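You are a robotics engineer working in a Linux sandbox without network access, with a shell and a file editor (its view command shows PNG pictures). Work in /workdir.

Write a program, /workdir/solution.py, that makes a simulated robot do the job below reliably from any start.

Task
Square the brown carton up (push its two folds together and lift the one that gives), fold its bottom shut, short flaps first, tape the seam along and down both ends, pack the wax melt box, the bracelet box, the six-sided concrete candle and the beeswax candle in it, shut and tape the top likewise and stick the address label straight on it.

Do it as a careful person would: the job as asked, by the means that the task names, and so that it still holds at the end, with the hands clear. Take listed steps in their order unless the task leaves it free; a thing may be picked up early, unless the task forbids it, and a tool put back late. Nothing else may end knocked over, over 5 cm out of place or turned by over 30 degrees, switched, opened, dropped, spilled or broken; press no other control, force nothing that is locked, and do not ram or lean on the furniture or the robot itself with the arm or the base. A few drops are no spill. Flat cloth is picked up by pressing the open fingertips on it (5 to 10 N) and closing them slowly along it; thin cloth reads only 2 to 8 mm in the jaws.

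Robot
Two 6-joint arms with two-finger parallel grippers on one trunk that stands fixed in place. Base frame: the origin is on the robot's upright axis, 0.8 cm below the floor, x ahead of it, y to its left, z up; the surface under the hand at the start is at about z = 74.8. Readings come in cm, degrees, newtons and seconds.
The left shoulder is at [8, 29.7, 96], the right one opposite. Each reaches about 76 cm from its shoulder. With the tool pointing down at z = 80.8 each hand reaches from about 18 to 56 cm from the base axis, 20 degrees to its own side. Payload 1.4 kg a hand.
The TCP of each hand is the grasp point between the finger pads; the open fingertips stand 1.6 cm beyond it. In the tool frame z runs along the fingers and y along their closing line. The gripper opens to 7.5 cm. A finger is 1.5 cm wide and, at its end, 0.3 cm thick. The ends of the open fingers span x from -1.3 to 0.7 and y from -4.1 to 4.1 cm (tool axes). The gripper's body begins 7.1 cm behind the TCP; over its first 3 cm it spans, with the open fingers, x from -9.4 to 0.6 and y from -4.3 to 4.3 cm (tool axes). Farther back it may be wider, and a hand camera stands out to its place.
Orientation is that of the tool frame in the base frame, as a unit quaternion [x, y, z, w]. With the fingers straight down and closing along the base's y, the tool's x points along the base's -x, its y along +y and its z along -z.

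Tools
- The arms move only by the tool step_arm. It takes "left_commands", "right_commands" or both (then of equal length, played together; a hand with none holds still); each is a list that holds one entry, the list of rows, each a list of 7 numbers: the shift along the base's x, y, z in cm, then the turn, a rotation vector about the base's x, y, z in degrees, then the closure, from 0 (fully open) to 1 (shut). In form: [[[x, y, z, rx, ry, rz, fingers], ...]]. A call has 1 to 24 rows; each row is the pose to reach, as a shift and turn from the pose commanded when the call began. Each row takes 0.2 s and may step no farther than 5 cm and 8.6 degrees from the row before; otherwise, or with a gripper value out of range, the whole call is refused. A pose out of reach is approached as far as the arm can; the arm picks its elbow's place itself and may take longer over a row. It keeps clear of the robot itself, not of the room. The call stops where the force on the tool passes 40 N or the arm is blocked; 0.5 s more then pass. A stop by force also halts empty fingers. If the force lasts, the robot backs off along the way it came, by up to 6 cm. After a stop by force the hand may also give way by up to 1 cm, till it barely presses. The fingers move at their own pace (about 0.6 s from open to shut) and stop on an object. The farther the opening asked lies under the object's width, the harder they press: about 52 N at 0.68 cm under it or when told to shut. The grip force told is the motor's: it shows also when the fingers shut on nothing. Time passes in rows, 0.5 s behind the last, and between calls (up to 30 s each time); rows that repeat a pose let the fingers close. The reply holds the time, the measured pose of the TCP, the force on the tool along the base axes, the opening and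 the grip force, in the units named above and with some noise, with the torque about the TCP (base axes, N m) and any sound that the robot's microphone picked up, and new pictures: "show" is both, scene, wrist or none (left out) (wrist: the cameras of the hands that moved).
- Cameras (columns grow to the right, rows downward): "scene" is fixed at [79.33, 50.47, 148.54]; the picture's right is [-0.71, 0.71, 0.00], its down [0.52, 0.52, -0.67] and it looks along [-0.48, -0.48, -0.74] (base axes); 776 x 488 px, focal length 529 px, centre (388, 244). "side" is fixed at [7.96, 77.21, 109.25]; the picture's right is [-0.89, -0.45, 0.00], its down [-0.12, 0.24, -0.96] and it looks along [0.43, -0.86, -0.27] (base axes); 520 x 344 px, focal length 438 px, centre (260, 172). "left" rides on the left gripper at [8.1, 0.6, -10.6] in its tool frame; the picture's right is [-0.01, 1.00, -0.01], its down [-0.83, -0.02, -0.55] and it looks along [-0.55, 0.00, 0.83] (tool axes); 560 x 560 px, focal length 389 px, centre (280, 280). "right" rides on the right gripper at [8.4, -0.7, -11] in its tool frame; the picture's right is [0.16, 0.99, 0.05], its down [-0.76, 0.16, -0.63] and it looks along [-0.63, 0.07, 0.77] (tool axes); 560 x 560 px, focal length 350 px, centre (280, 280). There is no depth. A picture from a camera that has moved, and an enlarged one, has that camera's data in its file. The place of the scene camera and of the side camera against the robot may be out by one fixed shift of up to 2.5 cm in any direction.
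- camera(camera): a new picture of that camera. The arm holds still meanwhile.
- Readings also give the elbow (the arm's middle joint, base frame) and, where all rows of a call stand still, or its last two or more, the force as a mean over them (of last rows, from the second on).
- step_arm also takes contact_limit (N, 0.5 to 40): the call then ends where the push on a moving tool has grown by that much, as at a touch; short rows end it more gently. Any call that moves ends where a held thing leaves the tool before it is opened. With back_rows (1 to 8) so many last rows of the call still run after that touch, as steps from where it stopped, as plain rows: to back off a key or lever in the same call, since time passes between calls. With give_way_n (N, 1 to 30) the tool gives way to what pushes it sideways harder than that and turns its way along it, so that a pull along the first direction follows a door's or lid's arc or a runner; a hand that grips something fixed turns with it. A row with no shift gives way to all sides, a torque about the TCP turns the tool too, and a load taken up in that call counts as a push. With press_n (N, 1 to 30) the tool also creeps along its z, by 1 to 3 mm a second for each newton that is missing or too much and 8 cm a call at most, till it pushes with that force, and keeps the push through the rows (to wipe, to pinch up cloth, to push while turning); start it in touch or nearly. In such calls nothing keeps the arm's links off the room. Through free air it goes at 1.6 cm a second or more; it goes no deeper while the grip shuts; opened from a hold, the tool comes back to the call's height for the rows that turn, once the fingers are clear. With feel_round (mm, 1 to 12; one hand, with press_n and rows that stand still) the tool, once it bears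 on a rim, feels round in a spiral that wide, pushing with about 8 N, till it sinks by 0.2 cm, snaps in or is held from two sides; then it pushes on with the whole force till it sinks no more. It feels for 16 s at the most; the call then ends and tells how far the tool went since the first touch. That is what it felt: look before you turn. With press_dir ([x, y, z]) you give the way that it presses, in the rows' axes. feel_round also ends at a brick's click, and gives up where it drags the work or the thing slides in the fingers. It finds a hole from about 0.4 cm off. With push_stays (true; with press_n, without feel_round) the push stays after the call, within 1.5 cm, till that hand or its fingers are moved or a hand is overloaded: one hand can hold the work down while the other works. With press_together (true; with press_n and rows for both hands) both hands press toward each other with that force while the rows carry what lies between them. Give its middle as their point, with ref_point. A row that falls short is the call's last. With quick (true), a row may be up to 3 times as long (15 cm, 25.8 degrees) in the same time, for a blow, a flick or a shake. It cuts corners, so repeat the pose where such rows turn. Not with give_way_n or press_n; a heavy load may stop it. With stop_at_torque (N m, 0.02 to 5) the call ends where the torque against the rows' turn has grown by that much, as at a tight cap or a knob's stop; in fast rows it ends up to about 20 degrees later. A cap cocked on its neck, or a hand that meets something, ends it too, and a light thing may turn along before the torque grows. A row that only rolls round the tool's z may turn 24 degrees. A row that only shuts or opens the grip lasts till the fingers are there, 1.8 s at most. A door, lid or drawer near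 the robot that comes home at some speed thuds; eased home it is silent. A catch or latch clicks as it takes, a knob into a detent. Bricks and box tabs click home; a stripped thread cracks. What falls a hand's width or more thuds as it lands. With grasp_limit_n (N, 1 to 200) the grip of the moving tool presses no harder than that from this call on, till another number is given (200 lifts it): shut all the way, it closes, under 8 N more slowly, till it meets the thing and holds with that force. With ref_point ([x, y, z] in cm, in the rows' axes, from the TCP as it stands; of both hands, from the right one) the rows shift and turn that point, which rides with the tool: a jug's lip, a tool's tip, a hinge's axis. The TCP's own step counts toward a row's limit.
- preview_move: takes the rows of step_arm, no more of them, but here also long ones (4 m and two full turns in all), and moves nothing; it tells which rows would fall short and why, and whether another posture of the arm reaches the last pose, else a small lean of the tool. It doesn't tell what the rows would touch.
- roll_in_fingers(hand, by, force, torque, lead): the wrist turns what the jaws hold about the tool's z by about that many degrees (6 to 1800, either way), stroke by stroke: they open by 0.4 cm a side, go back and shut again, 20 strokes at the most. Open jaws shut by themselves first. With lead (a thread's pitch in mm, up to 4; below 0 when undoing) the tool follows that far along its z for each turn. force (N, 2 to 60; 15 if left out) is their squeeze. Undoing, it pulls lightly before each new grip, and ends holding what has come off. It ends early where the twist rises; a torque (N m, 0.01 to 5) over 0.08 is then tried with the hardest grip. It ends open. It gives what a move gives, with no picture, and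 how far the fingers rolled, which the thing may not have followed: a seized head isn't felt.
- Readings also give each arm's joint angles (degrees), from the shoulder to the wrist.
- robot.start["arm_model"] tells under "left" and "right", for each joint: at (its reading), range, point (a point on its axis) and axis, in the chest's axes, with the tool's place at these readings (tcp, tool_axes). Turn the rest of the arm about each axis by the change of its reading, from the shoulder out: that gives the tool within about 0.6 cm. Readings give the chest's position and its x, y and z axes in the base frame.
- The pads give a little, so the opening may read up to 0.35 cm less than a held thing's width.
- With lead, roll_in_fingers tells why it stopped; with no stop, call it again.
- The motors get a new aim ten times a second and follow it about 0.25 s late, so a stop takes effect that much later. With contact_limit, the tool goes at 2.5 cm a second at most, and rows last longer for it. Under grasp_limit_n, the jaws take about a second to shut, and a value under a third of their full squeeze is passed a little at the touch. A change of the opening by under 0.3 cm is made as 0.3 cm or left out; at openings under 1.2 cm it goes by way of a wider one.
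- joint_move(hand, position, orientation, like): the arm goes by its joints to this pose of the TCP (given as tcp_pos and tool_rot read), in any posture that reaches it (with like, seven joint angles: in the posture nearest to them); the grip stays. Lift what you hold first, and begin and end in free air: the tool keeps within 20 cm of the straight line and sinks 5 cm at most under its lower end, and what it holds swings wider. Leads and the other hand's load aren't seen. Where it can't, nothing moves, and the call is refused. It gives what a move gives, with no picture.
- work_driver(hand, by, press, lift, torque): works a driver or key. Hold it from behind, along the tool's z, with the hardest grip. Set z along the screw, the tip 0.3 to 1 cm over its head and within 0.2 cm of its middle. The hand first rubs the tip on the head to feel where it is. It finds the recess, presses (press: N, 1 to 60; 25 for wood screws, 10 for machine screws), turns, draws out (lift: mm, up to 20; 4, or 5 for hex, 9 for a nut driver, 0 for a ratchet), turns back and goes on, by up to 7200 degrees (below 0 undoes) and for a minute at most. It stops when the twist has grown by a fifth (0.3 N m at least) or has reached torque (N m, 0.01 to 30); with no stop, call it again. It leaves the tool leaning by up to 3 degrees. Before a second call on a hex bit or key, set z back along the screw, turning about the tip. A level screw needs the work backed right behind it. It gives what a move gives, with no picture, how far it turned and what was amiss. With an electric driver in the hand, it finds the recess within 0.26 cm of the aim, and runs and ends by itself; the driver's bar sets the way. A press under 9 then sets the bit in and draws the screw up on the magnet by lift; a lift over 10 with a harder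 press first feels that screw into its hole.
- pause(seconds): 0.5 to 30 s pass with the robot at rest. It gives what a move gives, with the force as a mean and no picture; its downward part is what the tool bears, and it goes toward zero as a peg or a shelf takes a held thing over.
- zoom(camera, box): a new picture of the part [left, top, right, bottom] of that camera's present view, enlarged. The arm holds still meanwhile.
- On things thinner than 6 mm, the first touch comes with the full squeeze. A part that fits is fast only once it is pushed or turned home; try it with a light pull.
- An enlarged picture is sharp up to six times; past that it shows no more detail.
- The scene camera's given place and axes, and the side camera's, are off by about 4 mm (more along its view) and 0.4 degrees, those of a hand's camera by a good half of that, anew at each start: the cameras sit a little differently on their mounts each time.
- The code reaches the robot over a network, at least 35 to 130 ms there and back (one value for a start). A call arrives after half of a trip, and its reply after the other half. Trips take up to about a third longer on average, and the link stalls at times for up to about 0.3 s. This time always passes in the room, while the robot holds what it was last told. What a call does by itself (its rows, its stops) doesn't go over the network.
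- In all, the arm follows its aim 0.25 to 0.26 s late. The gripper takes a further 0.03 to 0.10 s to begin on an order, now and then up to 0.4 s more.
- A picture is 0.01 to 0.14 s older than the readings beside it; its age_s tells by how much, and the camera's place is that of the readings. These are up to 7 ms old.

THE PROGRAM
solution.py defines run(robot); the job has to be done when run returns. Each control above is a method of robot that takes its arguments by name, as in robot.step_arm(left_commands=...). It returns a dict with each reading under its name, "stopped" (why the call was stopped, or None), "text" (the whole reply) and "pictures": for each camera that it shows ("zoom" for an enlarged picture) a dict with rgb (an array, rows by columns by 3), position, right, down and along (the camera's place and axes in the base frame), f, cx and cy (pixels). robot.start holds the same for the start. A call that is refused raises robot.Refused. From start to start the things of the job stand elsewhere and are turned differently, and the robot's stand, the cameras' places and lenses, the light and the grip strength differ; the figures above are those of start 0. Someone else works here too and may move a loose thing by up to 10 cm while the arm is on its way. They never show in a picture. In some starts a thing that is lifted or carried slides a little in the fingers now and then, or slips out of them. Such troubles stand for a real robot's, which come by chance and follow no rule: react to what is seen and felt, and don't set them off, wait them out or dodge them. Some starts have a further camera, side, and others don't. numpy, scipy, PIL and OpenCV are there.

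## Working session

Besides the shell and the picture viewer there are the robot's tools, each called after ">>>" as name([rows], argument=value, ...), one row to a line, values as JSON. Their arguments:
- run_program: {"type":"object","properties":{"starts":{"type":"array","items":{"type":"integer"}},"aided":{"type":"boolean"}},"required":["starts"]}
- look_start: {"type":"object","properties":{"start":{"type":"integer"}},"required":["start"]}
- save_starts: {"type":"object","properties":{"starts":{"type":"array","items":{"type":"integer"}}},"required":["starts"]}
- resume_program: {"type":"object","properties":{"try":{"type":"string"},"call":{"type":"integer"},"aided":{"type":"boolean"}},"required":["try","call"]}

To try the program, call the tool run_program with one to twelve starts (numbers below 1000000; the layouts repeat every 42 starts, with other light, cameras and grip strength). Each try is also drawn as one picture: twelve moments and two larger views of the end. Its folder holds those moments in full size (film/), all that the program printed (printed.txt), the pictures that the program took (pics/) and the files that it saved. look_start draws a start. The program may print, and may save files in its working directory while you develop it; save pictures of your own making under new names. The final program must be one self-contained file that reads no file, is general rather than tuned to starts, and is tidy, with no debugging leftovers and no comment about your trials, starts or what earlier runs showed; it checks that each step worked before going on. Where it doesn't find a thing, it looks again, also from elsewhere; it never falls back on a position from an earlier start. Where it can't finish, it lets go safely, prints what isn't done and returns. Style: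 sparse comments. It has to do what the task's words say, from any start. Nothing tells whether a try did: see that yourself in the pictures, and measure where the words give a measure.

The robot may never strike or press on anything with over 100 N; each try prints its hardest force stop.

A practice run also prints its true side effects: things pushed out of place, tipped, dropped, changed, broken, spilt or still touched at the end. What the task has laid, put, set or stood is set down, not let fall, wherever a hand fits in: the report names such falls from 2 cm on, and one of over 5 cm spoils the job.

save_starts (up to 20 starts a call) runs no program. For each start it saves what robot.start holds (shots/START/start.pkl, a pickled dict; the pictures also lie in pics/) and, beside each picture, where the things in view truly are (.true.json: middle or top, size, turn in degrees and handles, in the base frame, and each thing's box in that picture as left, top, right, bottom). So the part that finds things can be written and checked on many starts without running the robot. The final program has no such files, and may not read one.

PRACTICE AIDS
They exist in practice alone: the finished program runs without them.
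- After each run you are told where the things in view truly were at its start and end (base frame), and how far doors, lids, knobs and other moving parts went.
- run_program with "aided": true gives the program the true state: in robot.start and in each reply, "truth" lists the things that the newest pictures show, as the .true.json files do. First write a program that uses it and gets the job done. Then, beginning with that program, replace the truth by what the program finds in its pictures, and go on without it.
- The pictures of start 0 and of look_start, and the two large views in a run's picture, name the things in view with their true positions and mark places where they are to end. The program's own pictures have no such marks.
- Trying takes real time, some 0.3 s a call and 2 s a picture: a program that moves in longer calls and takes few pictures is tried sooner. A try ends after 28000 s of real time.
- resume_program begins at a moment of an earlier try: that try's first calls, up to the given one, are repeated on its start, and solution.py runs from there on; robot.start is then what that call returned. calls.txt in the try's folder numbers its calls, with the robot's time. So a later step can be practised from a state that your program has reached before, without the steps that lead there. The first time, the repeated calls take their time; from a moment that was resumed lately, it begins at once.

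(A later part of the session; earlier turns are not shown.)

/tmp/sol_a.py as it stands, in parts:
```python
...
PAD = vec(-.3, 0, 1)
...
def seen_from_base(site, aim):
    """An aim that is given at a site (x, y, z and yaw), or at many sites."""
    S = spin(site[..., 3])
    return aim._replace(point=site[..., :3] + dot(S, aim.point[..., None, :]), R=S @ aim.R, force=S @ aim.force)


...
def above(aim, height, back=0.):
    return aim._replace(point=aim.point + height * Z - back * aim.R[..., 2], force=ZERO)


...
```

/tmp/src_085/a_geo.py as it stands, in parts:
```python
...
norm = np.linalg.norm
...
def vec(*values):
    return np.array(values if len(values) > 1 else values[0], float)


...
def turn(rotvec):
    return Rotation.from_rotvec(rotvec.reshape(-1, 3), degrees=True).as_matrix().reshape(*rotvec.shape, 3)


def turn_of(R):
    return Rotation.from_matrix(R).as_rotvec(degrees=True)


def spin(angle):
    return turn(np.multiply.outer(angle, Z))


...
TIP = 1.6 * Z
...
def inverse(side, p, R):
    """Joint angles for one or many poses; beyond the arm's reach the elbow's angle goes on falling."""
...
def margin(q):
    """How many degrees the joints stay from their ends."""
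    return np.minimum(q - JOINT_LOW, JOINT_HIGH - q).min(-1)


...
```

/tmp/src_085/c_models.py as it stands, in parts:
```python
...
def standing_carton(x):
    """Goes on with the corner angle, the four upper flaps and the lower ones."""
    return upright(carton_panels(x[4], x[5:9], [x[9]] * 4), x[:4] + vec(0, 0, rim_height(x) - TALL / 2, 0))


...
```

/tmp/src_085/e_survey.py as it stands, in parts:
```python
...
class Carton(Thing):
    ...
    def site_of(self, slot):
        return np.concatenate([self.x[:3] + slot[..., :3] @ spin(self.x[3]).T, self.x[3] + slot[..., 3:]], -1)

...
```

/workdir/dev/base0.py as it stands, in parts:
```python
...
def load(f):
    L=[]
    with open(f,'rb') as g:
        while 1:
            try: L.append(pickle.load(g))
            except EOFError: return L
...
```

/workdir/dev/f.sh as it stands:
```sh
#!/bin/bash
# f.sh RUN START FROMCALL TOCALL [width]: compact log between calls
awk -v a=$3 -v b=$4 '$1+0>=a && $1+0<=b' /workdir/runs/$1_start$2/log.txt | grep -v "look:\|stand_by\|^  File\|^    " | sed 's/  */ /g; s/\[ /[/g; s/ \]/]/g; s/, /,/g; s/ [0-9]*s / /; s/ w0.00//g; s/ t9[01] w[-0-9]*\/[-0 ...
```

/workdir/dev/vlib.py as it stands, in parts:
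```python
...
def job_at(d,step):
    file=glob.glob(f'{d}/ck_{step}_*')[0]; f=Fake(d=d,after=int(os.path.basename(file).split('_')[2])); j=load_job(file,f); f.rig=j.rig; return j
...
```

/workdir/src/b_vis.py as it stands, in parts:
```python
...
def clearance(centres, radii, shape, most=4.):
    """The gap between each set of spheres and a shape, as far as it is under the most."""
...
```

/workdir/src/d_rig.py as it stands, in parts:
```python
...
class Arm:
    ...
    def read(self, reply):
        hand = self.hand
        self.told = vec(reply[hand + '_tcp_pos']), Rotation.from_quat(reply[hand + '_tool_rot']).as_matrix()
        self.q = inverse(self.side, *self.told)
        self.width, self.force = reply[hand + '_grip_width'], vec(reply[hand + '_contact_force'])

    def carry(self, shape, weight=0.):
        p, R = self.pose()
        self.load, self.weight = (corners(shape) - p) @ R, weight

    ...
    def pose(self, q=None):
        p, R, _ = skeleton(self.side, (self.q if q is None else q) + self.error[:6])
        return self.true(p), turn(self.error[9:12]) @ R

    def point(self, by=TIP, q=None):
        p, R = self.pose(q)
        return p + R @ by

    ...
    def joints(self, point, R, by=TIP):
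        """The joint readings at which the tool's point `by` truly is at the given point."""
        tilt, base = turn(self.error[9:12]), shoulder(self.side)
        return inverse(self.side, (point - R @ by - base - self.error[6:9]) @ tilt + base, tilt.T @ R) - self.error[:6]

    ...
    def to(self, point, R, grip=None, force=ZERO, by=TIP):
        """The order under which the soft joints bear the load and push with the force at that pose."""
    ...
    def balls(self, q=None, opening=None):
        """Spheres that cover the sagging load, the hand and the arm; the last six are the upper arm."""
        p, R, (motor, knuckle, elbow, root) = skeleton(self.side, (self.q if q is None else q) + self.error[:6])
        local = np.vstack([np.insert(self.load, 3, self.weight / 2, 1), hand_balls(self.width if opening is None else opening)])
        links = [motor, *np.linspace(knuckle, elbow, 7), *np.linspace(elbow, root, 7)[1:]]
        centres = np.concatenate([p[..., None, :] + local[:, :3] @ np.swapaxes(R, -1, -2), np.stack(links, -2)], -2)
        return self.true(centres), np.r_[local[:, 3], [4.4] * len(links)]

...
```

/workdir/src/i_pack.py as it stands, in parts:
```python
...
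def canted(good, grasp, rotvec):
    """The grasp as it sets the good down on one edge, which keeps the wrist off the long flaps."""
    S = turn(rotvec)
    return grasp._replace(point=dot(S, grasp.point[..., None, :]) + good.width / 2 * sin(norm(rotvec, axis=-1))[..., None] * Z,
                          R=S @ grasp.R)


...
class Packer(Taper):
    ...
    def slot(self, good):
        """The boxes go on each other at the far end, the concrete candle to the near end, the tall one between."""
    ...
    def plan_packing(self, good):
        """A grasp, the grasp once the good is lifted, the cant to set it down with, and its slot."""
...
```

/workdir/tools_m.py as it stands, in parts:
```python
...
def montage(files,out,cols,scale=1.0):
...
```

```bash
cd /workdir && dev/f.sh 088 104 385 515 150 | grep -v "look:\|stand_by" | sed 's/ C\[.*//; s/the force on the tool.*//' | head -90
```

```text
385 pack_one:2170 L[48. 14.6 87.7] F[3 0 1] w5.60 m15
386 watch 0.59 [44.6 9.2 73.7 63.2 91.3 -0.3 -64.1 17.9 -63.9 90.] ERR[-0.3 -0.2 0.3] 0
387 inhand bracelet box 0.8 [0.1 0.1 -0.1 -0. -2.3 -0.] ERR[-0. -0.2 0.] 27 k0.98
388 refine 0.5114521170787155 [0.08 0.07 0. -0.42 0.24 2.75 0. 3.58 -4.88 0.] ERR[-0.2 -0.1 0.3] -0
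389 lower_into_slot:2186 L[47.6 14.4 86.6] F[8 -4 0] w5.60 m24
390 settle:1175 L[48.3 14.1 87.1] F[-5 3 -3] w5.60 m24
391 settle:1175 L[47.9 14.4 86.9] F[7 -5 0] w5.60 m24
392 lower_into_slot:2188 L[47.9 14.4 79.4] F[1 0 2] w5.60 m24
392 lag [-0.03 0.11 0.33]
393 lower_into_slot:2194 L[48.1 14.8 79.3] F[-1 0 1] w5.60 m23
394 release:1194 L[48.2 14.8 79.4] F[-1 1 2] w6.61 m23
395 lower_into_slot:2197 L[48.1 14.5 86.8] F[0 0 -3] w6.61 m24
398 see bracelet box 0.8 [48.02 14.14 77.08 422.4 0. 0. 1.] ERR[0. -0.2 0.] 0 k0.98
398 packed [5.8 -0.74 3.36 359.59] [5.63 -0.88 3.36 180.]
401 see concrete candle 0.72 [59.74 37.04 73.73 26.76 0. 0. 1.04] ERR[-0.2 -0.2 0.1] -0 k1.00
401 pack concrete candle [-6.79 -1.3 0.7 -230.] flaw 3.4 pick 3.3 [17. 17. 17. 17.] [0.13 0.1 -0.08 0.39] -20.0 0.0 0.0 -11.0 5.1
404 see concrete candle 0.72 [59.71 37. 73.73 86.12 0. 0. 1.04] ERR[-0.2 -0.2 0.1] -1 k1.00
404 shift concrete candle [52. 40. 73.73 105.] flaw 0.0 price 0.1 [21. 12. 51. 41.] 15.0 0.0 0.0
405 pick:1214 L[59.8 37.1 81.8] F[-13 -2 0] w7.22 m13
406 see concrete candle 0.77 [59.85 37.13 73.73 86.88 0. 0. 1.04] ERR[-0.1 -0.1 0.1] -0 k1.00
406 see concrete candle 0.77 [59.86 37.1 73.73 86.83 0. 0. 1.04] ERR[-0. -0.1 0.1] -0 k1.00
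407 pick:1220 L[59.6 37.2 76.4] F[-1 0 3] w7.22 m15
407 down 0.23016658375944132
408 see concrete candle 0.78 [59.81 37.17 73.73 87.04 0. 0. 1.04] ERR[-0.1 -0. 0.1] 0 k1.00
409 take:1183 L[59.6 37.1 75.9] F[0 -1 0] w5.25 m20
410 pick:1225 L[59.6 37.1 81.6] F[4 0 -4] w5.25 m10
411 put:1255 L[51.3 39.6 80.7] F[9 1 -2] w5.25 m21
412 inhand concrete candle 0.78 [0.3 0.1 0.3 -0.1 -0.4 -0.] ERR[-0.1 -0. 0.2] -14 k1.00
413 put:1257 L[51.4 39.5 76.] F[1 1 2] w5.25 m51
414 release:1194 L[51.5 39.6 76.] F[-8 0 1] w7.16 m51
415 put:1259 L[51.8 39.6 81.] F[-1 0 -3] w7.16 m42
418 see concrete candle 0.71 [51.65 39.9 73.73 104.38 0. 0. 1.04] ERR[-0.2 -0.1 0.1] 0 k1.00
418 pack concrete candle [-6.79 -0.8 0.7 0.] flaw 1.2 pick 0.0 [21. 21. 21. 21.] [0.71 0.54 0.47 0.89] 0.0 0.0 0.0 -11.0 5.1
419 pick:1214 L[51.6 39.8 81.7] F[3 0 1] w7.16 m26
420 see concrete candle 0.77 [51.75 39.94 73.73 104.28 0. 0. 1.04] ERR[-0. -0.1 0.1] 0 k1.00
420 see concrete candle 0.79 [51.78 39.98 73.73 104.29 0. 0. 1.04] ERR[-0. -0. 0.1] 0 k1.00
421 pick:1220 L[51.7 39.8 76.5] F[0 0 2] w7.16 m29
421 down 0.2647591897124357
422 see concrete candle 0.73 [51.73 39.86 73.73 104.23 0. 0. 1.04] ERR[-0.1 -0.1 0.1] 0 k1.00
423 take:1183 L[51.7 39.8 76.4] F[5 2 2] w5.28 m29
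424 pick:1225 L[51.6 39.8 81.7] F[0 0 -5] w5.28 m25
426 pack_one:2170 L[43.7 0.5 90.8] F[0 4 22] w5.37 m15
427 watch 0.62 [44.9 9.2 73.7 62.1 91.2 0.2 -62.3 37.5 -63.6 90.] ERR[-0.3 -0.2 0.2] 0
428 inhand concrete candle 0.31 [-0.3 0. 0.5 -0.1 -20.4 0.] ERR[0.3 0.2 -2.3] -4 k1.00
429 refine 0.39598600382914106 [-0.46 0.01 0. -1.73 0.73 0. -2.01 0.46 0. 0.] ERR[-0.7 -0. 0.3] -2
430 lower_into_slot:2186 L[40.1 2.9 88.2] F[3 -2 5] w5.34 m23
431 settle:1175 L[41.2 2.6 88.4] F[-10 4 4] w5.34 m23
432 settle:1175 L[41.2 2.7 88.3] F[-1 -2 6] w5.34 m24
433 settle:1175 L[41.1 2.7 88.2] F[0 -3 6] w5.34 m24
434 lower_into_slot:2188 !!STOP stopped in row 11 (left hand): 
434 !!TROUBLE stopped in row 11 (left hand): 
435 withdraw:2337 L[37.4 3.4 97.] F[1 1 -5] w5.28 m19
437 put:1255 L[51.9 40.1 81.2] F[-9 -3 -1] w5.28 m17
438 inhand concrete candle 0.37 [0.6 0.1 0.8 -0.2 0.6 0.] ERR[-0.1 0.6 -1.5] -15 k1.00
439 put:1257 L[51.7 39.9 76.5] F[1 0 1] w5.28 m29
440 release:1194 L[51.8 39.8 76.4] F[-3 -2 2] w7.19 m29
441 put:1259 L[51.9 39.8 81.4] F[0 0 -3] w7.19 m26
446 watch 0.59 [45.3 8.7 73.7 62.1 91.1 -3.1 -66.2 37.5 -63.4 90.] ERR[-0.3 -0.2 0.3] 0
450 see concrete candle 0.69 [51.56 40.78 73.73 118.6 0. 0. 1.04] ERR[-0.1 -0.2 0.1] 1 k1.00
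450 pack concrete candle [-6.79 -0.8 0.7 10.] flaw 7.8 pick 0.1 [20. 20. 20. 20.] [-0.6 -0.25 -0.8 -0.54] -25.0 0.0 0.0 -11.0 5.0
451 pick:1214 L[51.5 40.4 81.9] F[-2 0 2] w7.19 m25
452 see concrete candle 0.75 [51.71 40.8 73.73 118.36 0. 0. 1.04] ERR[0. -0.2 0.1] 0 k1.00
452 see concrete candle 0.75 [51.72 40.82 73.73 117.96 0. 0. 1.04] ERR[0. -0.2 0.1] -0 k1.00
453 pick:1220 L[51.8 40.5 76.5] F[-2 0 2] w7.19 m26
453 down 0.07793304376586718
454 see concrete candle 0.76 [51.74 40.71 73.73 118.16 0. 0. 1.04] ERR[0. -0.3 0.1] 0 k1.00
455 take:1183 L[51.9 40.5 76.5] F[-2 0 1] w5.25 m26
456 pick:1225 L[51.8 40.5 81.8] F[1 0 -6] w5.25 m26
458 pack_one:2170 L[43.1 2. 88.9] F[-1 0 2] w5.25 m12
459 watch 0.59 [45.3 8.8 73.7 62.3 90.9 -3.6 -65.2 37.2 -63.4 90.] ERR[-0.3 -0.2 0.3] 0
460 inhand concrete candle 0.67 [-0.3 0.1 -0.2 -0. -0.2 -0.] ERR[-0.2 -0.2 0.2] -13 k1.00
461 refine 0.5440339550454328 [-0.1 -0.12 0. -0.18 0.18 2.01 -2.14 2.73 0. 0.] ERR[-0.4 -0.3 0.3] 0
462 lower_into_slot:2186 L[41.7 2.5 88.1] F[8 -2 -1] w5.25 m20
463 settle:1175 L[42.3 2.1 88.7] F[-7 4 -1] w5.25 m20
464 settle:1175 L[42.3 2.2 88.6] F[3 -2 1] w5.25 m20
465 lower_into_slot:2188 !!STOP stopped in row 10 (left hand): 
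465 !!TROUBLE stopped in row 10 (left hand): 
466 withdraw:2337 L[41.8 -0.1 96.5] F[-1 1 -5] w5.37 m18
468 put:1255 L[51.8 40.4 81.4] F[-8 -5 -1] w5.37 m4
469 inhand concrete candle 0.75 [0. 0.1 0.1 -0.1 -11.1 0.1] ERR[-0.4 0.3 0.1] 0 k1.00
470 put:1257 L[51.8 40.4 76.3] F[-7 -5 2] w5.31 m30
471 release:1194 L[51.9 40.4 76.4] F[-5 -4 3] w7.19 m30
472 put:1259 L[52.1 40.4 81.4] F[2 1 -3] w7.19 m30
477 watch 0.6 [45.6 7.9 73.7 69.4 91.7 -1.7 -65.8 71. -63.7 90.] ERR[-0.3 -0.1 0.3] -1
481 see concrete candle 0.67 [51.36 40.7 73.73 117.32 0. 0. 1.04] ERR[-0.1 -0.1 0.1] -1 k1.00
481 pack concrete candle [-6.49 -1.3 0.7 10.] flaw 10.5 pick 0.0 [8. 8. 8. 8.] [-1.12 -1.1 -0.33 1.34] -15.0 0.0 0.0 -11.0 5.0
484 see concrete candle 0.7 [51.39 40.7 73.73 118.01 0. 0. 1.04] ERR[-0.1 -0.1 0.1] 0 k1.00
484 shift concrete candle [52. 38. 73.73 120.] flaw 0.0 price 0.1 [19. 19. 13. 13.] -5.0 0.0 0.0
485 pick:1214 L[51.7 40.6 81.8] F[-8 -4 0] w7.19 m19
486 see concrete candle 0.73 [51.53 40.78 73.73 117.67 0. 0. 1.04] ERR[0. -0. 0.1] -0 k1.00
```

```bash
cd /workdir && dev/f.sh 088 123 505 590 170 | grep -v "look:\|stand_by\|label" | sed 's/ C\[.*//; s/the force on the tool.*//' | head -50
```

```text
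505 roll:1904 R[38.5 -0.8 101.3] F[-1 2 2] w2.18 m24 gap2.1
505 roller [4.4 0.3 0.6] 45 true [5.1 0.4 1.] 43 4 93 f [-6 -3 -4] [-0.4 -1.1 -0.3]
506 roll:1904 R[35.6 -3.4 101.1] F[4 2 5] w2.18 m24 gap0.7
506 roller [0.8 0.1 0.6] 44 true [1.4 0.4 1.] 43 4 93 f [-4 -1 -7] [-0.4 -1. -0.3]
507 roll:1904 R[32. -6.3 100.4] F[5 1 5] w2.18 m22 gap0.6
507 roller [-3. 0.3 0.5] 41 true [-2.4 0.4 0.9] 40 3 93 f [-5 -3 -5] [-0.4 -1.1 -0.3]
508 roll:1904 R[28.3 -9.3 99.2] F[4 1 3] w2.18 m19 gap2.7
508 roller [-6.4 0.2 0.5] 36 true [-5.7 0.4 0.9] 34 2 92 f [-5 -2 -5] [-0.4 -0.8 -0.3]
509 roll:1904 R[25.1 -11.8 98.] F[4 0 3] w2.18 m18
509 roller [-9.5 0.1 0.4] 31 true [-8.8 0.4 0.9] 29 1 91 f [-12 -5 -1] [-0.4 -0.4 -0.4]
510 roll:1904 R[24.8 -11.7 97.9] F[5 -3 2] w2.18 m16
510 roller [-9.5 0.3 0.6] 31 true [-8.9 0.6 0.9] 29 1 90 f [-1 -1 -6] [-0.4 -0.2 -0.3]
510 stretch [True,True] ripripripriprip
511 run_tape:1924 L[39.7 7.6 83.7] F[-2 3 26] m9
512 roll:1904 R[24. -12.8 97.9] F[1 3 3] w2.18 m15
512 roller [-10.7 -0. 0.6] 30 true [-10.1 0.3 1.] 28 1 90 f [-6 -2 -2] [-0.4 -0.2 -0.3]
513 roll:1904 R[22.3 -14.1 97.1] F[4 -2 -4] w2.18 m12
513 roller [-13.5 0.1 -0.9] 33 true [-13. 0.5 -1.] 32 1 90 f [-5 -2 4] [-0.4 -0.3 -0.3]
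514 roll:1904 R[22.5 -14.1 96.1] F[0 0 -1] w2.18 m10
514 roller [-12.9 -0.3 -1.2] 31 true [-12.6 0. -1.5] 31 0 88 f [-3 -1 4] [-0.4 -0. -0.3]
515 roll:1904 R[22.9 -13.8 95.9] F[-5 -3 -1] w2.18 m6
515 roller [-12.1 -0.4 -1.1] 30 true [-12. -0.1 -1.6] 30 0 88 f [10 3 -3] [-0.3 0.2 -0.3]
516 roll:1904 R[22.7 -13.8 93.6] F[-4 -3 0] w2.18 m6
516 roller [-12. -0.5 -3.1] 29 true [-12. -0.1 -3.7] 30 -1 87 f [13 6 -5] [-0.2 0.5 -0.3]
517 roll:1904 R[22.5 -13.7 91.2] F[-4 -4 -1] w2.18 m6
517 roller [-12.1 -0.2 -5.5] 29 true [-12. 0.1 -6.2] 29 -1 87 f [6 1 0] [-0.3 0.6 -0.3]
517 stretch [True,True,True] ripriprip,
518 roll:1904 R[24.7 -11.6 94.3] F[-10 -3 -6] w2.18 m12
518 roller [-11.7 -0.1 -5.2] 40 true [-12. 0.3 -6.] 41 -1 88 f [8 2 -2] [-0.3 0.6 -0.3]
519 roll:1904 R[26.8 -9.8 96.3] F[-12 -4 -5] w2.19 m18 gap2.5
519 roller [-11.5 -0.1 -5.1] 50 true [-12.2 0.3 -5.9] 52 -1 88 f [10 3 -5] [-0.3 0.7 -0.3]
520 roll:1904 R[28.2 -8.3 97.6] F[-12 -5 -3] w2.19 m23 gap1.1
520 roller [-11.8 0.2 -4.9] 57 true [-12.5 0.5 -5.6] 59 -1 89 f [7 1 -4] [-0.3 0.6 -0.3]
521 roll:1904 R[24.2 -11.9 96.] F[5 -1 -5] w2.19 m22
521 roller [-15.8 -0. -5.9] 53 true [-16.2 0.4 -6.6] 54 -1 88 f [-2 -1 5] [-0.3 0.6 -0.3]
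522 run_tape:1935 L[36.5 12.3 90.7] F[5 -3 0] m38
523 put:1255 !!STOP stopped in row 13 (right hand): the held thing left the tool; the commanded pose is now the measured one R[34.3 -29.9 96.3] F[1 0 0] m6
523 !!TROUBLE stopped in row 13 (right hand): the held thing left the tool; the commanded pose is now the measured one
524 release:1194 R[34.3 -29.9 96.3] F[0 1 0] w4.00 m31
531 watch 0.5 [44.5 2.7 73.5 41. 91.9 90. 90. 90. 90. 90.] ERR[-0.1 -0.1 0.2] 1
531 strip 0.7274139844617094 [0.01 0.1 0.] -0.6438173645056082
536 watch 0.46 [44.4 3. 73.5 40.6 91.9 90. 90. 90. 90. 90.] ERR[-0.2 0.1 0.2] 1
536 strip 0.7314177283816753 [-0.07 -0.16 0.] -0.17792291634110313
548 watch 0.49 [44.3 3.1 73.5 41. 91.9 90. 90. 90. 90. 90.] ERR[-0.3 0.3 0.2] 1
551 settle:1175 R[41.3 -1.7 93.7] F[-2 -4 2] w0.04 m23
552 press 0.0 35.0 -140.0 20.0 [13. 26. 30.]
566 watch 0.45 [44.4 3. 73.5 40.7 91.9 90. 90. 90. 90. 90.] ERR[-0.1 0.2 0.2] 1
566 stuck 0.8348784675160388 [-1.72 -2.91 11.3] -1.3171992558668038
572 watch 0.45 [44.4 3. 73.5 40.9 91.9 90. 90. 90. 90. 90.] ERR[-0.3 0.1 0.2] 1
572 stuck 0.8200737720830906 [-1.69 -2.86 11.3] -1.6161195142605678
```

```bash
cd /workdir && awk '$1>=300 && $1<=428' runs/088_start104/log.txt | grep -E " watch |site|==| pack " | cut -c1-150 | tr -s ' '; awk '$1>=360 && $1<=428' runs/088_start104/log.txt | grep -E "pack_one|lower_into" | sed -E 's/ w[0-9.]+ m.* T/ T/' | tr -s ' '; grep -n "def " src/g_carton.py
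```

```text
317 677s == 9 open_top
322 680s watch 0.64 [42.4 -0. 73.7 3.7 91.2 0.3 2.2 5.1 0.2 90. ] ERR[-0.2 -0.1 0.3] -0 C[41.9, 7.7, 79.1] y4 t90 w89/91 B-,-,90,90 T1,-0,0,5
322 680s site [44. 9. 73.73 65. ] flaw 0.1 cost 1.0 [49. 9. 45. 26. 12. 33. 8.] [39. 9. 50. 37. 27.]
336 710s watch 0.63 [44.7 9.3 73.7 63.4 90.8 0.7 1.2 5.9 0.4 90. ] ERR[ 0. -0.1 0.3] 0 C[37.8, 12.7, 79.1] y63 t90 w89/91 B92,-,90,- T1,-0,0,6
347 738s watch 0.65 [ 44.8 9.2 73.7 63.1 91.1 0.6 -64.3 6.7 -64.2 90. ] ERR[-0.1 -0.2 0.3] 0 C[38.0, 12.7, 79.1] y63 t90 w89/91 B91,-,90,- 
348 740s == 10 pack
352 747s pack wax melt box [ 5.46 -1. 0.7 0. ] flaw 0.2 pick 0.4 [25. 25. 25. 25.] [0.94 1.1 1.06 2.06] 0.0 0.9537243811478892 0.0 11.0 17.9
361 770s watch 0.59 [ 44.6 9.2 73.7 63.3 91.2 -0.4 -64.6 7.7 -64. 90. ] ERR[-0.3 -0.2 0.3] 0 C[38.0, 12.7, 79.1] y63 t90 w89/91 B-,90,90,90
377 791s pack bracelet box [ 5.63 -0.88 3.36 180. ] flaw 0.0 pick 0.0 [23. 23. 23. 21.] [1.52 1.19 1.48 2.2 ] 0.0 0.0 0.0 6.0 -1.6
386 816s watch 0.59 [ 44.6 9.2 73.7 63.2 91.3 -0.3 -64.1 17.9 -63.9 90. ] ERR[-0.3 -0.2 0.3] 0 C[38.0, 12.7, 79.1] y63 t90 w89/91 B-,90,90,90
401 833s pack concrete candle [ -6.79 -1.3 0.7 -230. ] flaw 3.4 pick 3.3 [17. 17. 17. 17.] [ 0.13 0.1 -0.08 0.39] -20.0 0.0 0.0 -11.0 5.1
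418 856s pack concrete candle [-6.79 -0.8 0.7 0. ] flaw 1.2 pick 0.0 [21. 21. 21. 21.] [0.71 0.54 0.47 0.89] 0.0 0.0 0.0 -11.0 5.1
427 877s watch 0.62 [ 44.9 9.2 73.7 62.1 91.2 0.2 -62.3 37.5 -63.6 90. ] ERR[-0.3 -0.2 0.2] 0 C[38.3, 12.8, 79.2] y62 t90 w89/91 B91,-,90,90
360 770s pack_one:2170 L[47.7 13. 87.5] F[0 0 2] T-,-63,0,6 
364 772s lower_into_slot:2186 L[46.9 13.3 86.4] F[ 7 -4 -1] T-,-63,0,6 
368 780s lower_into_slot:2188 L[47.4 13.2 76.4] F[-2 1 2] T-,-63,0,6 
369 782s lower_into_slot:2194 L[47.6 13.6 76.4] F[ 0 -1 1] T-,-63,0,6 
371 785s lower_into_slot:2197 L[47.7 13.1 86.6] F[ 1 0 -4] T-,-63,0,6 
385 816s pack_one:2170 L[48. 14.6 87.7] F[3 0 1] T-,-63,0,6 
389 818s lower_into_slot:2186 L[47.6 14.4 86.6] F[ 8 -4 0] T-,-63,0,6 
392 824s lower_into_slot:2188 L[47.9 14.4 79.4] F[1 0 2] T-,-63,0,6 
393 825s lower_into_slot:2194 L[48.1 14.8 79.3] F[-1 0 1] T-,-63,0,6 
395 828s lower_into_slot:2197 L[48.1 14.5 86.8] F[ 0 0 -3] T-,-63,0,6 
426 877s pack_one:2170 L[43.7 0.5 90.8] F[ 0 4 22] T-65,-63,0,13 
12:def flap_evidence(x, flap, views):
17:def right_fold(corner):
21:def poke_fold(side, opening, out, height, push=0., down=0., tilt=33.):
28:def stop_fold(corner, push=0.):
34:def fork_fold(corner, push=0.):
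41:def pinch(hinge, angle=0., grip=None):
47:def pinch_right_flap(rim, angle=0.):
51:def pinch_left_flap(rim, angle=0.):
55:def push_short_flap(side, rim, angle, push, radius, face=1):
65:def span_short_flaps(rim, x, y, z, down=0.):
70:def push_left_flap(rim, y, z, down=0., tilt=78., x=-1.5, ahead=0., roll=0.):
75:def back_wall(rim, out, up=0.):
80:def push_right_flap(rim, y, z, down=0.):
84:def hold_right_flap(rim, y, z, down=0.):
88:def on_right_flap(angle, radius):
93:def press_right_edge(rim, azimuth, angle, push=0.):
105:    def choose_site(self, sites, cost, outline, aims, ignore=()):
115:    def sites(self, xs, ys, yaws):
118:    def drag_way(self, goal, fraction):
126:    def swept(self, goal, fractions):
131:    def make_room(self):
150:    def drag(self):
182:    def break_open(self, attempt):
188:        def both(out, lift, *forces):
192:        def arc(*stages):
224:    def bend_over(self, furthest, seconds):
239:    def watch_angle(self, slack, *angles):
256:    def watch_tube(self):
259:    def square(self):
275:    def tube_pinch(corner):
280:    def crosswise_site(self, rim):
287:    def stand(self):
307:    def watch(self, *arms):
332:    def bend_short_flaps(self, furthest, seconds):
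348:    def fold_short_flaps(self):
355:    def carry(self, goal):
376:    def crease_long_flap(self, flap, furthest):
390:    def clear_long_flaps(self):
398:    def plough_right_flap(self, rim):
410:    def trap_short_flaps(self, rim):
430:    def lower_right_flap(self, rim):
437:    def fold_left_flap(self, rim):
453:    def fold_long_flaps(self):
```

```bash
cd /workdir && ls runs/088_start104/pics | grep png | awk -F_ '$1>=425 && $1<=445' | tr '\n' ' '; ls runs/088_start123/film; sed -n 1,12p tools_m.py
```

```text
425_zoom.png 428_left.png 430_left.png 435_zoom.png 436_left.png 437_left.png 445_left.png 00_0s.png
01_41s.png
02_96s.png
03_158s.png
04_230s.png
05_330s.png
06_462s.png
07_636s.png
08_836s.png
09_1030s.png
10_1209s.png
11_1398s.png
import sys,cv2,numpy as np
def montage(files,out,cols,scale=1.0):
    ims=[cv2.imread(f) if isinstance(f,str) else f for f in files]
    ims=[i for i in ims if i is not None]
    h=max(i.shape[0] for i in ims); w=max(i.shape[1] for i in ims)
    rows=(len(ims)+cols-1)//cols
    M=np.zeros((rows*h,cols*w,3),np.uint8)
    for k,i in enumerate(ims):
        M[k//cols*h:k//cols*h+i.shape[0],k%cols*w:k%cols*w+i.shape[1]]=i
    if scale!=1: M=cv2.resize(M,None,fx=scale,fy=scale,interpolation=cv2.INTER_AREA)
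    cv2.imwrite(out,M)
if __name__=='__main__':
```

```bash
cd /workdir && python3 - <<'EOF'
from tools_m import montage
import cv2
a=[cv2.resize(cv2.imread(f),(600,400)) for f in ('runs/088_start104/pics/425_zoom.png','runs/088_start104/pics/435_zoom.png')]
montage(a,'/tmp/o.png',2)
EOF
sed -n 1,16p src/g_carton.py; sed -n 55,64p src/g_carton.py; sed -n 70,92p src/g_carton.py; sed -n 103,117p src/g_carton.py; sed -n 305,397p src/g_carton.py
```

```text
# ---------------------------------------------------------------- the carton

FORK = 2.2
FOOTPRINT = np.stack(grid(np.linspace(-10.5, 10.5, 7), np.linspace(-7.5, 7.5, 5), [0]), -1)
LEFT_FLAP, NEAR_FLAP, RIGHT_FLAP, FAR_FLAP = range(5, 9)
STANDING_SPREAD = (1.5, 1.5, 0, 5, 2, 8, 8, 8, 8, 0)
TAPED_SPREAD = (1.5, 1.5, 0, 5, 0, 0, 0, 0, 0, 0)


def flap_evidence(x, flap, views):
    shape = standing_carton(x)
    return evidence([shape.pop(3 * flap + 1)], views, shape, .35)


def push_short_flap(side, rim, angle, push, radius, face=1):
    """Closed fingers on the outer (1) or inner (-1) face of the short flap at that side of the crosswise carton."""
    inward = -side * X
    normal = face * (inward * cos(angle) - Z * sin(angle))
    lean = np.interp(angle, (-60, 0, 110, 160), (.7, .36, .36, -.08)) * (face > 0)
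    R = frame(lean * inward - .3 * Y - Z, X)
    point = vec(side * LONG / 2, 1.5, rim) + radius * (inward * sin(angle) + Z * cos(angle)) - .5 * normal
    return Aim(point, R, 1, push * normal, vec(-.4, 0, 1.6))


def push_left_flap(rim, y, z, down=0., tilt=78., x=-1.5, ahead=0., roll=0.):
    """The left fingers, nearly level and across the carton."""
    return Aim(vec(x, y, rim + z), leaning(tilt, -90, -90) @ spin(roll), 1, vec(ahead, 0, -down))


def back_wall(rim, out, up=0.):
    """The left fingertips keep the carton from sliding their way."""
    return Aim(vec(-3.5, SHORT / 2 + .5 + out, rim - 1.5 + up), leaning(65, -90, -90), .1)


def push_right_flap(rim, y, z, down=0.):
    return Aim(vec(-4.5, y, rim + z), frame(vec(.75, .9, -1), Y), 1, -down * Z)


def hold_right_flap(rim, y, z, down=0.):
    return Aim(vec(-3.3, y, rim + z), leaning(32, 70, 70), 1, -down * Z)


def on_right_flap(angle, radius):
    """The y and the height of a point on its outer face."""
    return radius * sin(angle) - BOARD * cos(angle) - SHORT / 2, radius * cos(angle) + BOARD * sin(angle)


    taped, stretches = False, ()

    def choose_site(self, sites, cost, outline, aims, ignore=()):
        """The best site for work on the carton, which there covers the outline."""
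        others = self.screens(self.carton, *ignore)
        points = seen_from_base(sites[:, None], Aim(outline, np.eye(3))).point
        cost = cost + 2 * lack(self.inset(points).min(1), 2.5) + lack(clearance(points + Z, 0, others), 3)
        series = {arm: postures(arm, sites, own) for arm, own in aims.items()}
        best, flaw = self.rig.choose(series, cost, 2, opening=2, shape=others, alone=True)
        log('site', sites[best], 'flaw %.1f cost %.1f' % (flaw, cost[best]), *[margin(q[best]).round() for q in series.values()])
        return sites[best]

    def sites(self, xs, ys, yaws):
        return np.stack(grid(xs, ys, [self.level], yaws), -1)

        self.play(goal, {arm: [above(standing, 1, 6)]}, 2)

    def watch(self, *arms):
        """Measures the standing carton's place and flaps."""
        carton, rig = self.carton, self.rig
        target, best = carton.x[:3] + rim_height(carton.x) * Z, Fit(0, None, None)
        views = [rig.look(arm, target, 32, 50) for arm in arms] + [rig.scene(carton.middle, 22)]
        spread, enough = (TAPED_SPREAD, .32) if self.taped else (STANDING_SPREAD, .4)
        loose = range(4) if arms and not self.taped else ()
        for reach, yaws in ((0, ()), (14, range(-24, 25, 6)), (21, range(-90, 90, 8))):
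            guesses = search(standing_carton, carton.x, reach, yaws, views, 1.5, 3) if reach else [carton.x]
            _, x, places = best_fit(standing_carton, guesses, spread, views, window=1.5)
            for view, place in zip(views, places):
                view.eye, view.R = place
            for flap in loose:
                options = [np.r_[x[:5 + flap], angle, x[6 + flap:]] for angle in np.r_[x[5 + flap], -72:110:5]]
                x = max(options, key=lambda x: flap_evidence(x, flap, views) - min(abs(x - carton.x)[5 + flap], 30) / 600)
            found = fit(standing_carton, x, spread, views, .6)
            log('watch', round(found.evidence, 2), found.x.round(1), miss(carton, found.x), flaps())
            best = max(best, found, key=lambda found: found.evidence)
            if best.evidence > enough + .07:
                break
        if best.evidence < enough:
            raise Failed('the carton is not standing as it should')
        carton.x = best.x
        return views

    def bend_short_flaps(self, furthest, seconds):
        carton, arms = self.carton, self.rig.arms
        rim, paths = rim_height(carton.x) - BOARD, {}
        for arm, flap in zip(arms, (FAR_FLAP, NEAR_FLAP)):
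            angle, push = carton.x[flap], partial(push_short_flap, arm.side, rim)
            self.go(arm, carton.x, push(angle - 25, 0, 9.5))
            paths[arm] = [push(angle - 14, 0, 6.5)] + [push(a, min(6, (a - angle) / 12), np.interp(a, (40, 110), (5.5, 4.3)))
                                                       for a in np.linspace(angle, furthest, 9)]
        self.play(carton.x, paths, .8)
        self.rig.wait(seconds)
        back = ((.8 * furthest, 3, 4.3), (.57 * furthest, 0, 4.5), (25, 0, 8))
        self.play(carton.x, {arm: [push_short_flap(arm.side, rim, *stage) for stage in back] for arm in arms})
        carton.x[[NEAR_FLAP, FAR_FLAP]] = .61 * furthest
        self.watch(*arms)
        return carton.x[[NEAR_FLAP, FAR_FLAP]].min()

    def fold_short_flaps(self):
        """Bends them far past level, so that they stay level when let go."""
        self.watch(*self.rig.arms)
        self.clear_long_flaps()
        if not any(self.bend_short_flaps(*bend) > 82 for bend in ((148, 8), (158, 12), (168, 20))):
            raise Failed('the short flaps do not stay folded')

    def carry(self, goal):
        """Moves the standing carton by its right flap."""
        carton, arm = self.carton, self.right
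        for attempt in range(4):
            off = wrap(goal - carton.x[:4])
            if norm(off[:2]) < 1.5 + attempt / 4 and abs(off[3]) < 5 + attempt:
                return
            grasp = pinch_right_flap(rim_height(carton.x), carton.x[RIGHT_FLAP])
            self.rig.stand_by(self.left)
            self.go(arm, carton.x, above(grasp, 3, 4)._replace(grip=closure(5)))
            self.play(carton.x, {arm: [grasp]}, 2)
            self.take(arm, carton, (.15, .7), 30)
            way = [seen_from_base(carton.x[:4] + f * off, above(grasp, .5)) for f in np.linspace(0, 1, 8)]
            self.play(np.zeros(4), {arm: [*way, seen_from_base(goal, grasp)]}, 1.2, swing=4, rest=2)
            self.settle(arm, goal, grasp, .8)
            self.rig.move({arm: [Order(*arm.told, None)]}, 1)
            self.release(carton, goal, 4)
            self.rig.move({arm: [arm.shifted(3 * Z - 4 * arm.order.R[:, 2])]})
            self.watch(*self.rig.arms)
        raise Failed('the carton does not get to its place')

    def crease_long_flap(self, flap, furthest):
        """Breaks the stiff crease in the fingers, since a push would slide the light carton away."""
        site, arm = self.carton.x, self.right
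        pinched = partial(pinch_left_flap if flap == LEFT_FLAP else pinch_right_flap, rim_height(site))
        self.rig.stand_by(self.left)
        self.go(arm, site, above(pinched(site[flap]), 3, 4)._replace(grip=closure(5)))
        self.play(site, {arm: [pinched(site[flap])]}, 2)
        self.rig.grip(arm, 1, 40)
        bending = [pinched(angle)._replace(force=-7 * Z) for angle in np.linspace(site[flap], furthest, 4)]
        site[flap] = furthest - 21 * np.sign(furthest)
        self.play(site, {arm: [*bending, pinched(site[flap])]}, swing=3)
        self.rig.grip(arm, closure(4))
        self.play(site, {arm: [above(pinched(site[flap]), 2, 5)]}, 2)

    def clear_long_flaps(self):
        """A long flap that leans in at all would jam the short ones."""
        for flap in (LEFT_FLAP, RIGHT_FLAP):
            for furthest in (-28, -36):
                if self.carton.x[flap] > 1.5 * (1 - self.rig.attempt):
                    self.crease_long_flap(flap, furthest)
                    self.watch(*self.rig.arms)
```

View /tmp/o.png

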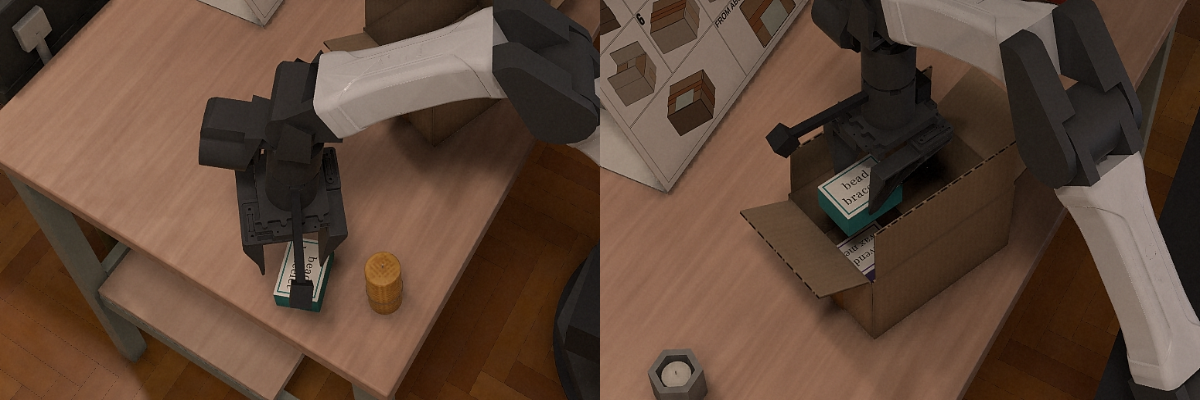

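```bash
cd /workdir && grep -n "watch()" src/*.py; cat > /tmp/c104.py <<'EOF'
exec(open('/workdir/dev/vlib.py').read())
import pickle
j=job_at('/workdir/runs/088_start104',10); a=j.left
rec={}
with open('/workdir/runs/088_start104/rec.pkl','rb') as f:
    while True:
        try: n,t,k,r=pickle.load(f); rec[n]=(t,k,r)
        except EOFError: break
g=j.goods[2]; g.x[:4]=(51.73,39.86,73.73,104.23)
a.read(rec[423][2]); a.carry(g.shape)
a.read(rec[424][2]); p,R=a.told
for n in (425,426):
    rows=vec(rec[n][1]['left_commands'][0])
    for i,r in enumerate(rows):
        q=inverse(1,p+r[:3],turn(r[3:6])@R); c,rad=a.balls(q); o=[]
        for fl in (6,17.9):
            sh=standing_carton(vec(44.7,9.27,73.73,62.8,91.3,0,-64,fl,-64,90))
            gs=[clearance(c[k:k+1],rad[k:k+1],sh) for k in range(len(c)-6)]; k=np.argmin(gs)
            o.append('%.1f b%d %s'%(gs[k],k-len(c),((c[k]-vec(44.7,9.27,73.73))@spin(62.8)).round(1)))
        if min(gs)<2.5: print(n,i,((a.point(TIP,q)-vec(44.7,9.27,73.73))@spin(62.8)).round(1),*o)
    p,R=p+rows[-1][:3],turn(rows[-1][3:6])@R
print(len(a.load))
EOF
python3 /tmp/c104.py
```

```text
src/i_pack.py:120:            self.watch()
426 4 [-7.9 -6.4 23.3] 1.9 b-97 [-5.2 -7.1 20.3] 1.8 b-96 [-6.9 -4.7 19.8]
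426 5 [-7.7 -5.1 20.8] 1.1 b-97 [-5.  -5.7 17.9] 0.1 b-97 [-5.  -5.7 17.9]
426 6 [-7.6 -3.7 18.6] 0.2 b-93 [-9.1 -6.7 16.4] 0.5 b-92 [-6.1 -6.7 16.2]
426 7 [-7.3 -2.2 16.4] 1.0 b-69 [-7.4 -5.2 18.3] -0.4 b-71 [-5.2 -5.2 18.2]
426 8 [-7.1 -0.6 14.5] 1.3 b-94 [-10.   -0.5  11.8] 0.4 b-62 [-6.7 -4.2 19.1]
426 9 [-7.1 -0.6 14.5] 1.3 b-94 [-10.   -0.5  11.8] 0.4 b-62 [-6.7 -4.2 19.1]
24
```

```bash
cd /workdir && cat > /tmp/c105.py <<'EOF'
exec(open('/workdir/dev/vlib.py').read())
import glob
log=lambda *a:None
for d in sorted(glob.glob('/workdir/runs/088_start*')):
    try: j=job_at(d,10)
    except Exception as e: continue
    a=j.left; o=[]
    for g in j.goods:
        g.restaged=True
        try: _,grasp,lean,slot=j.plan_packing(g)
        except Exception as e: g.packed=np.r_[j.slot(g),0]; o.append('x'); continue
        g.packed=slot; site=j.carton.site_of(slot); gr=canted(g,grasp,lean)
        aim=seen_from_base(site,above(gr,19.5-slot[2])); od=a.to(*aim); q=inverse(1,*od[:2])
        o.append('m%.0f l%.0f e%.1f'%(margin(a.joints(aim.point,aim.R,aim.by)),norm(turn_of(a.pose(q)[1]@aim.R.T)),norm(a.point(PAD,q)-aim.point)))
        g.x[:4]=site
    print(d[-3:],j.carton.x[[0,1,3]].round(),' | '.join(o))
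EOF
python3 /tmp/c105.py; python3 - <<'EOF'
import cv2
from tools_m import montage
im=cv2.imread('/workdir/runs/088_start123/film/11_1398s.png'); print(im.shape)
import glob
fs=sorted(glob.glob('/workdir/runs/088_start123/pics/*_zoom.png'),key=lambda f:int(f.split('/')[-1].split('_')[0]))
montage([cv2.resize(cv2.imread(fs[-1]),(700,440))],'/tmp/o.png',1)
EOF
```

```text
103 [41. 12. 69.] m20 l0 e0.0 | m12 l0 e0.0 | m23 l0 e0.0 | m-2 l0 e0.0
104 [45.  9. 63.] m21 l0 e0.0 | m12 l0 e0.0 | m15 l0 e0.0 | m-6 l3 e0.0
105 [40. 12. 73.] m14 l0 e0.0 | m6 l0 e0.0 | m9 l0 e0.0 | m3 l0 e0.0
106 [46.  8. 64.] m15 l0 e0.0 | m4 l0 e0.0 | m16 l0 e0.0 | m-3 l3 e0.0
107 [42. 10. 64.] m21 l0 e0.0 | m13 l0 e0.0 | m16 l0 e0.0 | m-3 l3 e0.0
108 [45.  9. 64.] m22 l0 e0.0 | m21 l0 e0.0 | m17 l0 e0.0 | m-6 l3 e0.0
110 [48.  7. 63.] m6 l0 e0.0 | m6 l0 e0.0 | m10 l0 e0.0 | m-13 l5 e0.0
123 [42. 12. 69.] m15 l0 e0.0 | m5 l0 e0.0 | m17 l0 e0.0 | m3 l0 e0.0
165 [43. 12. 70.] m13 l0 e0.0 | m3 l0 e0.0 | m16 l0 e0.0 | m-2 l0 e0.0
207 [42. 12. 69.] m15 l0 e0.0 | m4 l0 e0.0 | m17 l0 e0.0 | m1 l0 e0.0
t81 [42. 12. 69.] m15 l0 e0.0 | m4 l0 e0.0 | m17 l0 e0.0 | m-1 l0 e0.0
(400, 640, 3)
```

View /tmp/o.png

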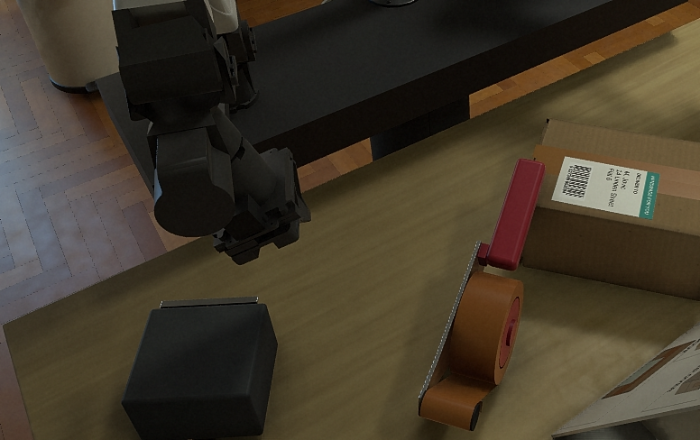

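```bash
cd /workdir && ls -d runs/0[6-8]*_start* | wc -l; for f in runs/0[6-8]*_start*/log.txt; do n=$(grep -c "STOP.*right hand): the held" $f); m=$(grep -c "TROUBLE the tape gun was not found" $f); [ $n -gt 0 -o $m -gt 0 ] && echo "$(echo $f | cut -d/ -f2 | sed 's/_start/#/'): $(grep "STOP.*right hand): the held" $f | sed -E 's/^([0-9]+) [0-9]+s +([a-z_]+):.*R\[ *([-0-9.]+) +([-0-9.]+) +([0-9.]+) *\].*/\2@\5/' | tr '\n' ' ')nf$m;"; done | tr '\n' ' '; echo; grep -n "def take_gun" -A32 src/h_tape.py | cut -c1-170 | grep -v "log("; grep -n "def put_gun_back" -A22 src/h_tape.py | cut -c1-170; grep -n "def tape(" -A22 src/h_tape.py | cut -c1-170
```

```text
151
060#16: bend_over@88.7 nf0; 060#2: bend_over@88.3 nf0; 060#4: bend_over@88. nf0; 060#6: bend_over@84.1 nf0; 060#9: bend_over@88.8 nf0; 062#6: tape@95.3 nf0; 074#8: pick@82.5 nf0; 076#47: put@84.3 nf0; 080#45: pick@83. nf0; 080#58: take_gun@91.8 nf0; 081#65: take_gun@99.3 nf3; 084#96: put@87.6 nf0; 088#106: pick@80.9 nf0; 088#123: put@96.3 nf6; 088#207: pick@81.3 nf0; 
43:    def take_gun(self):
44-        gun, site = self.gun, self.carton.x
45-        self.stretches = []
46-        grasp, = self.pick(gun, lambda: [grasp_on(gun, gun.tilt, 0)])
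47-        self.go(self.right, site, roll_tape(grasp, rim_height(site) + BOARD, TAPE_START)[0], .7)
48-        gun.grasp = self.in_hand(gun, grasp)
49-
50-    def run_tape(self):
51-        """Up the far end, along the seam and down the near end, while the left hand holds the carton."""
52-        rig, gun, grasp, left, right = self.rig, self.gun, self.gun.grasp, self.left, self.right
53-        site, rim = self.carton.x, rim_height(self.carton.x)
54-        hold, track, S = partial(push_left_flap, rim + .1), site[:4].copy(), spin(site[3])
55-
56-        def roller():
57-            return (right.point(roller_in_hand(grasp)) - site[:3]) @ S
58-
59-        def depth():
60-            return rim + BOARD - roller()[2]
61-
62-        def roll(stages, face=ZERO, speed=.6, veer=ZERO):
63-            """Keeps to the seam, and takes the face that the roller presses on to be where it is felt."""
64-            rig.heard = ''
65-            for aim in roll_tape(grasp, rim + BOARD, stages):
66-                track[:3] += S @ veer
67-                self.play(track, {right: [aim]}, speed, swing=3)
68-                off = roller() - aim.point
69-                shift = (track - site[:4])[:3] @ S * (1 - face) + .8 * off * face - .6 * off * Y
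70-                track[:3] = site[:3] + S @ np.clip(shift, (-4, -1.3, -1.2), 1.2)
72-            return rig.heard
73-
74-        def note(heard, in_place=True):
75-            self.stretches.append(in_place and 'rip' in heard and 'snap' not in heard)
137:    def put_gun_back(self):
138-        """As near to where it lay at first as the carton allows."""
139-        def distance(sites):
140-            return norm(wrap(sites - self.gun_home) / vec(3, 3, 1, 20), axis=-1)
141-
142-        self.rig.stand_by(self.left)
143-        if distance(self.gun.x[:4]) > 1:
144-            sites = self.gun_home + np.stack(grid(range(-12, 13), range(-20, 5), [0], range(-30, 31, 10)), -1)
145-            room = self.room_for(self.gun, sites, dots(self.neighbours(self.gun)) * (X + Y))
146-            self.shift(self.gun, sites, np.sqrt(distance(sites)) + 3 * lack(room, 1.5))
147-        self.rig.stand_by(self.right)
148-
149-    def side_grip(self, arm, stages):
150-        """The closed fingers against a long wall. Only their very ends have grip, so they lean but little."""
151-        azimuth, dip, roll = grid(range(-44, 45, 4), range(0, 25, 4), range(0, 360, 20))
152-        z = toward(azimuth - 90 * arm.side) * cos(dip)[:, None] - np.outer(sin(dip), Z)
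153-        R = frame(z, np.cross(z, Z)) @ spin(roll)
154-
155-        def aims(R):
156-            return [seen_from_base(site, Aim(vec(x, arm.side * (SHORT / 2 + BOARD + out), height),
157-                                             R @ spin(twist - arm.side * pitch), 1, -arm.side * push * Y))
158-                    for site, x, height, twist, pitch, out, push in stages]
159-
118:    def tape(self):
119-        if not self.tape_has_run():
120-            self.run_tape()
121-        if not self.tape_has_run():
122-            raise Failed('the tape did not run off in one piece')
123-        if not self.seam_is_covered():
124-            raise Failed('the tape does not cover the seam')
125-
126-    def prepare_to_tape_again(self):
127-        if not (self.stretches and self.seam_is_covered()):
128-            self.watch(*self.rig.arms)
129-            self.fold_long_flaps()
130-        elif self.tape_has_run():
131-            return
132-        else:
133-            self.seat = self.carton.x
134-            self.go(self.left, self.seat, push_left_flap(rim_height(self.seat), -2.4, 2, roll=28))
135-        self.take_gun()
136-
137-    def put_gun_back(self):
138-        """As near to where it lay at first as the carton allows."""
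139-        def distance(sites):
140-            return norm(wrap(sites - self.gun_home) / vec(3, 3, 1, 20), axis=-1)
```

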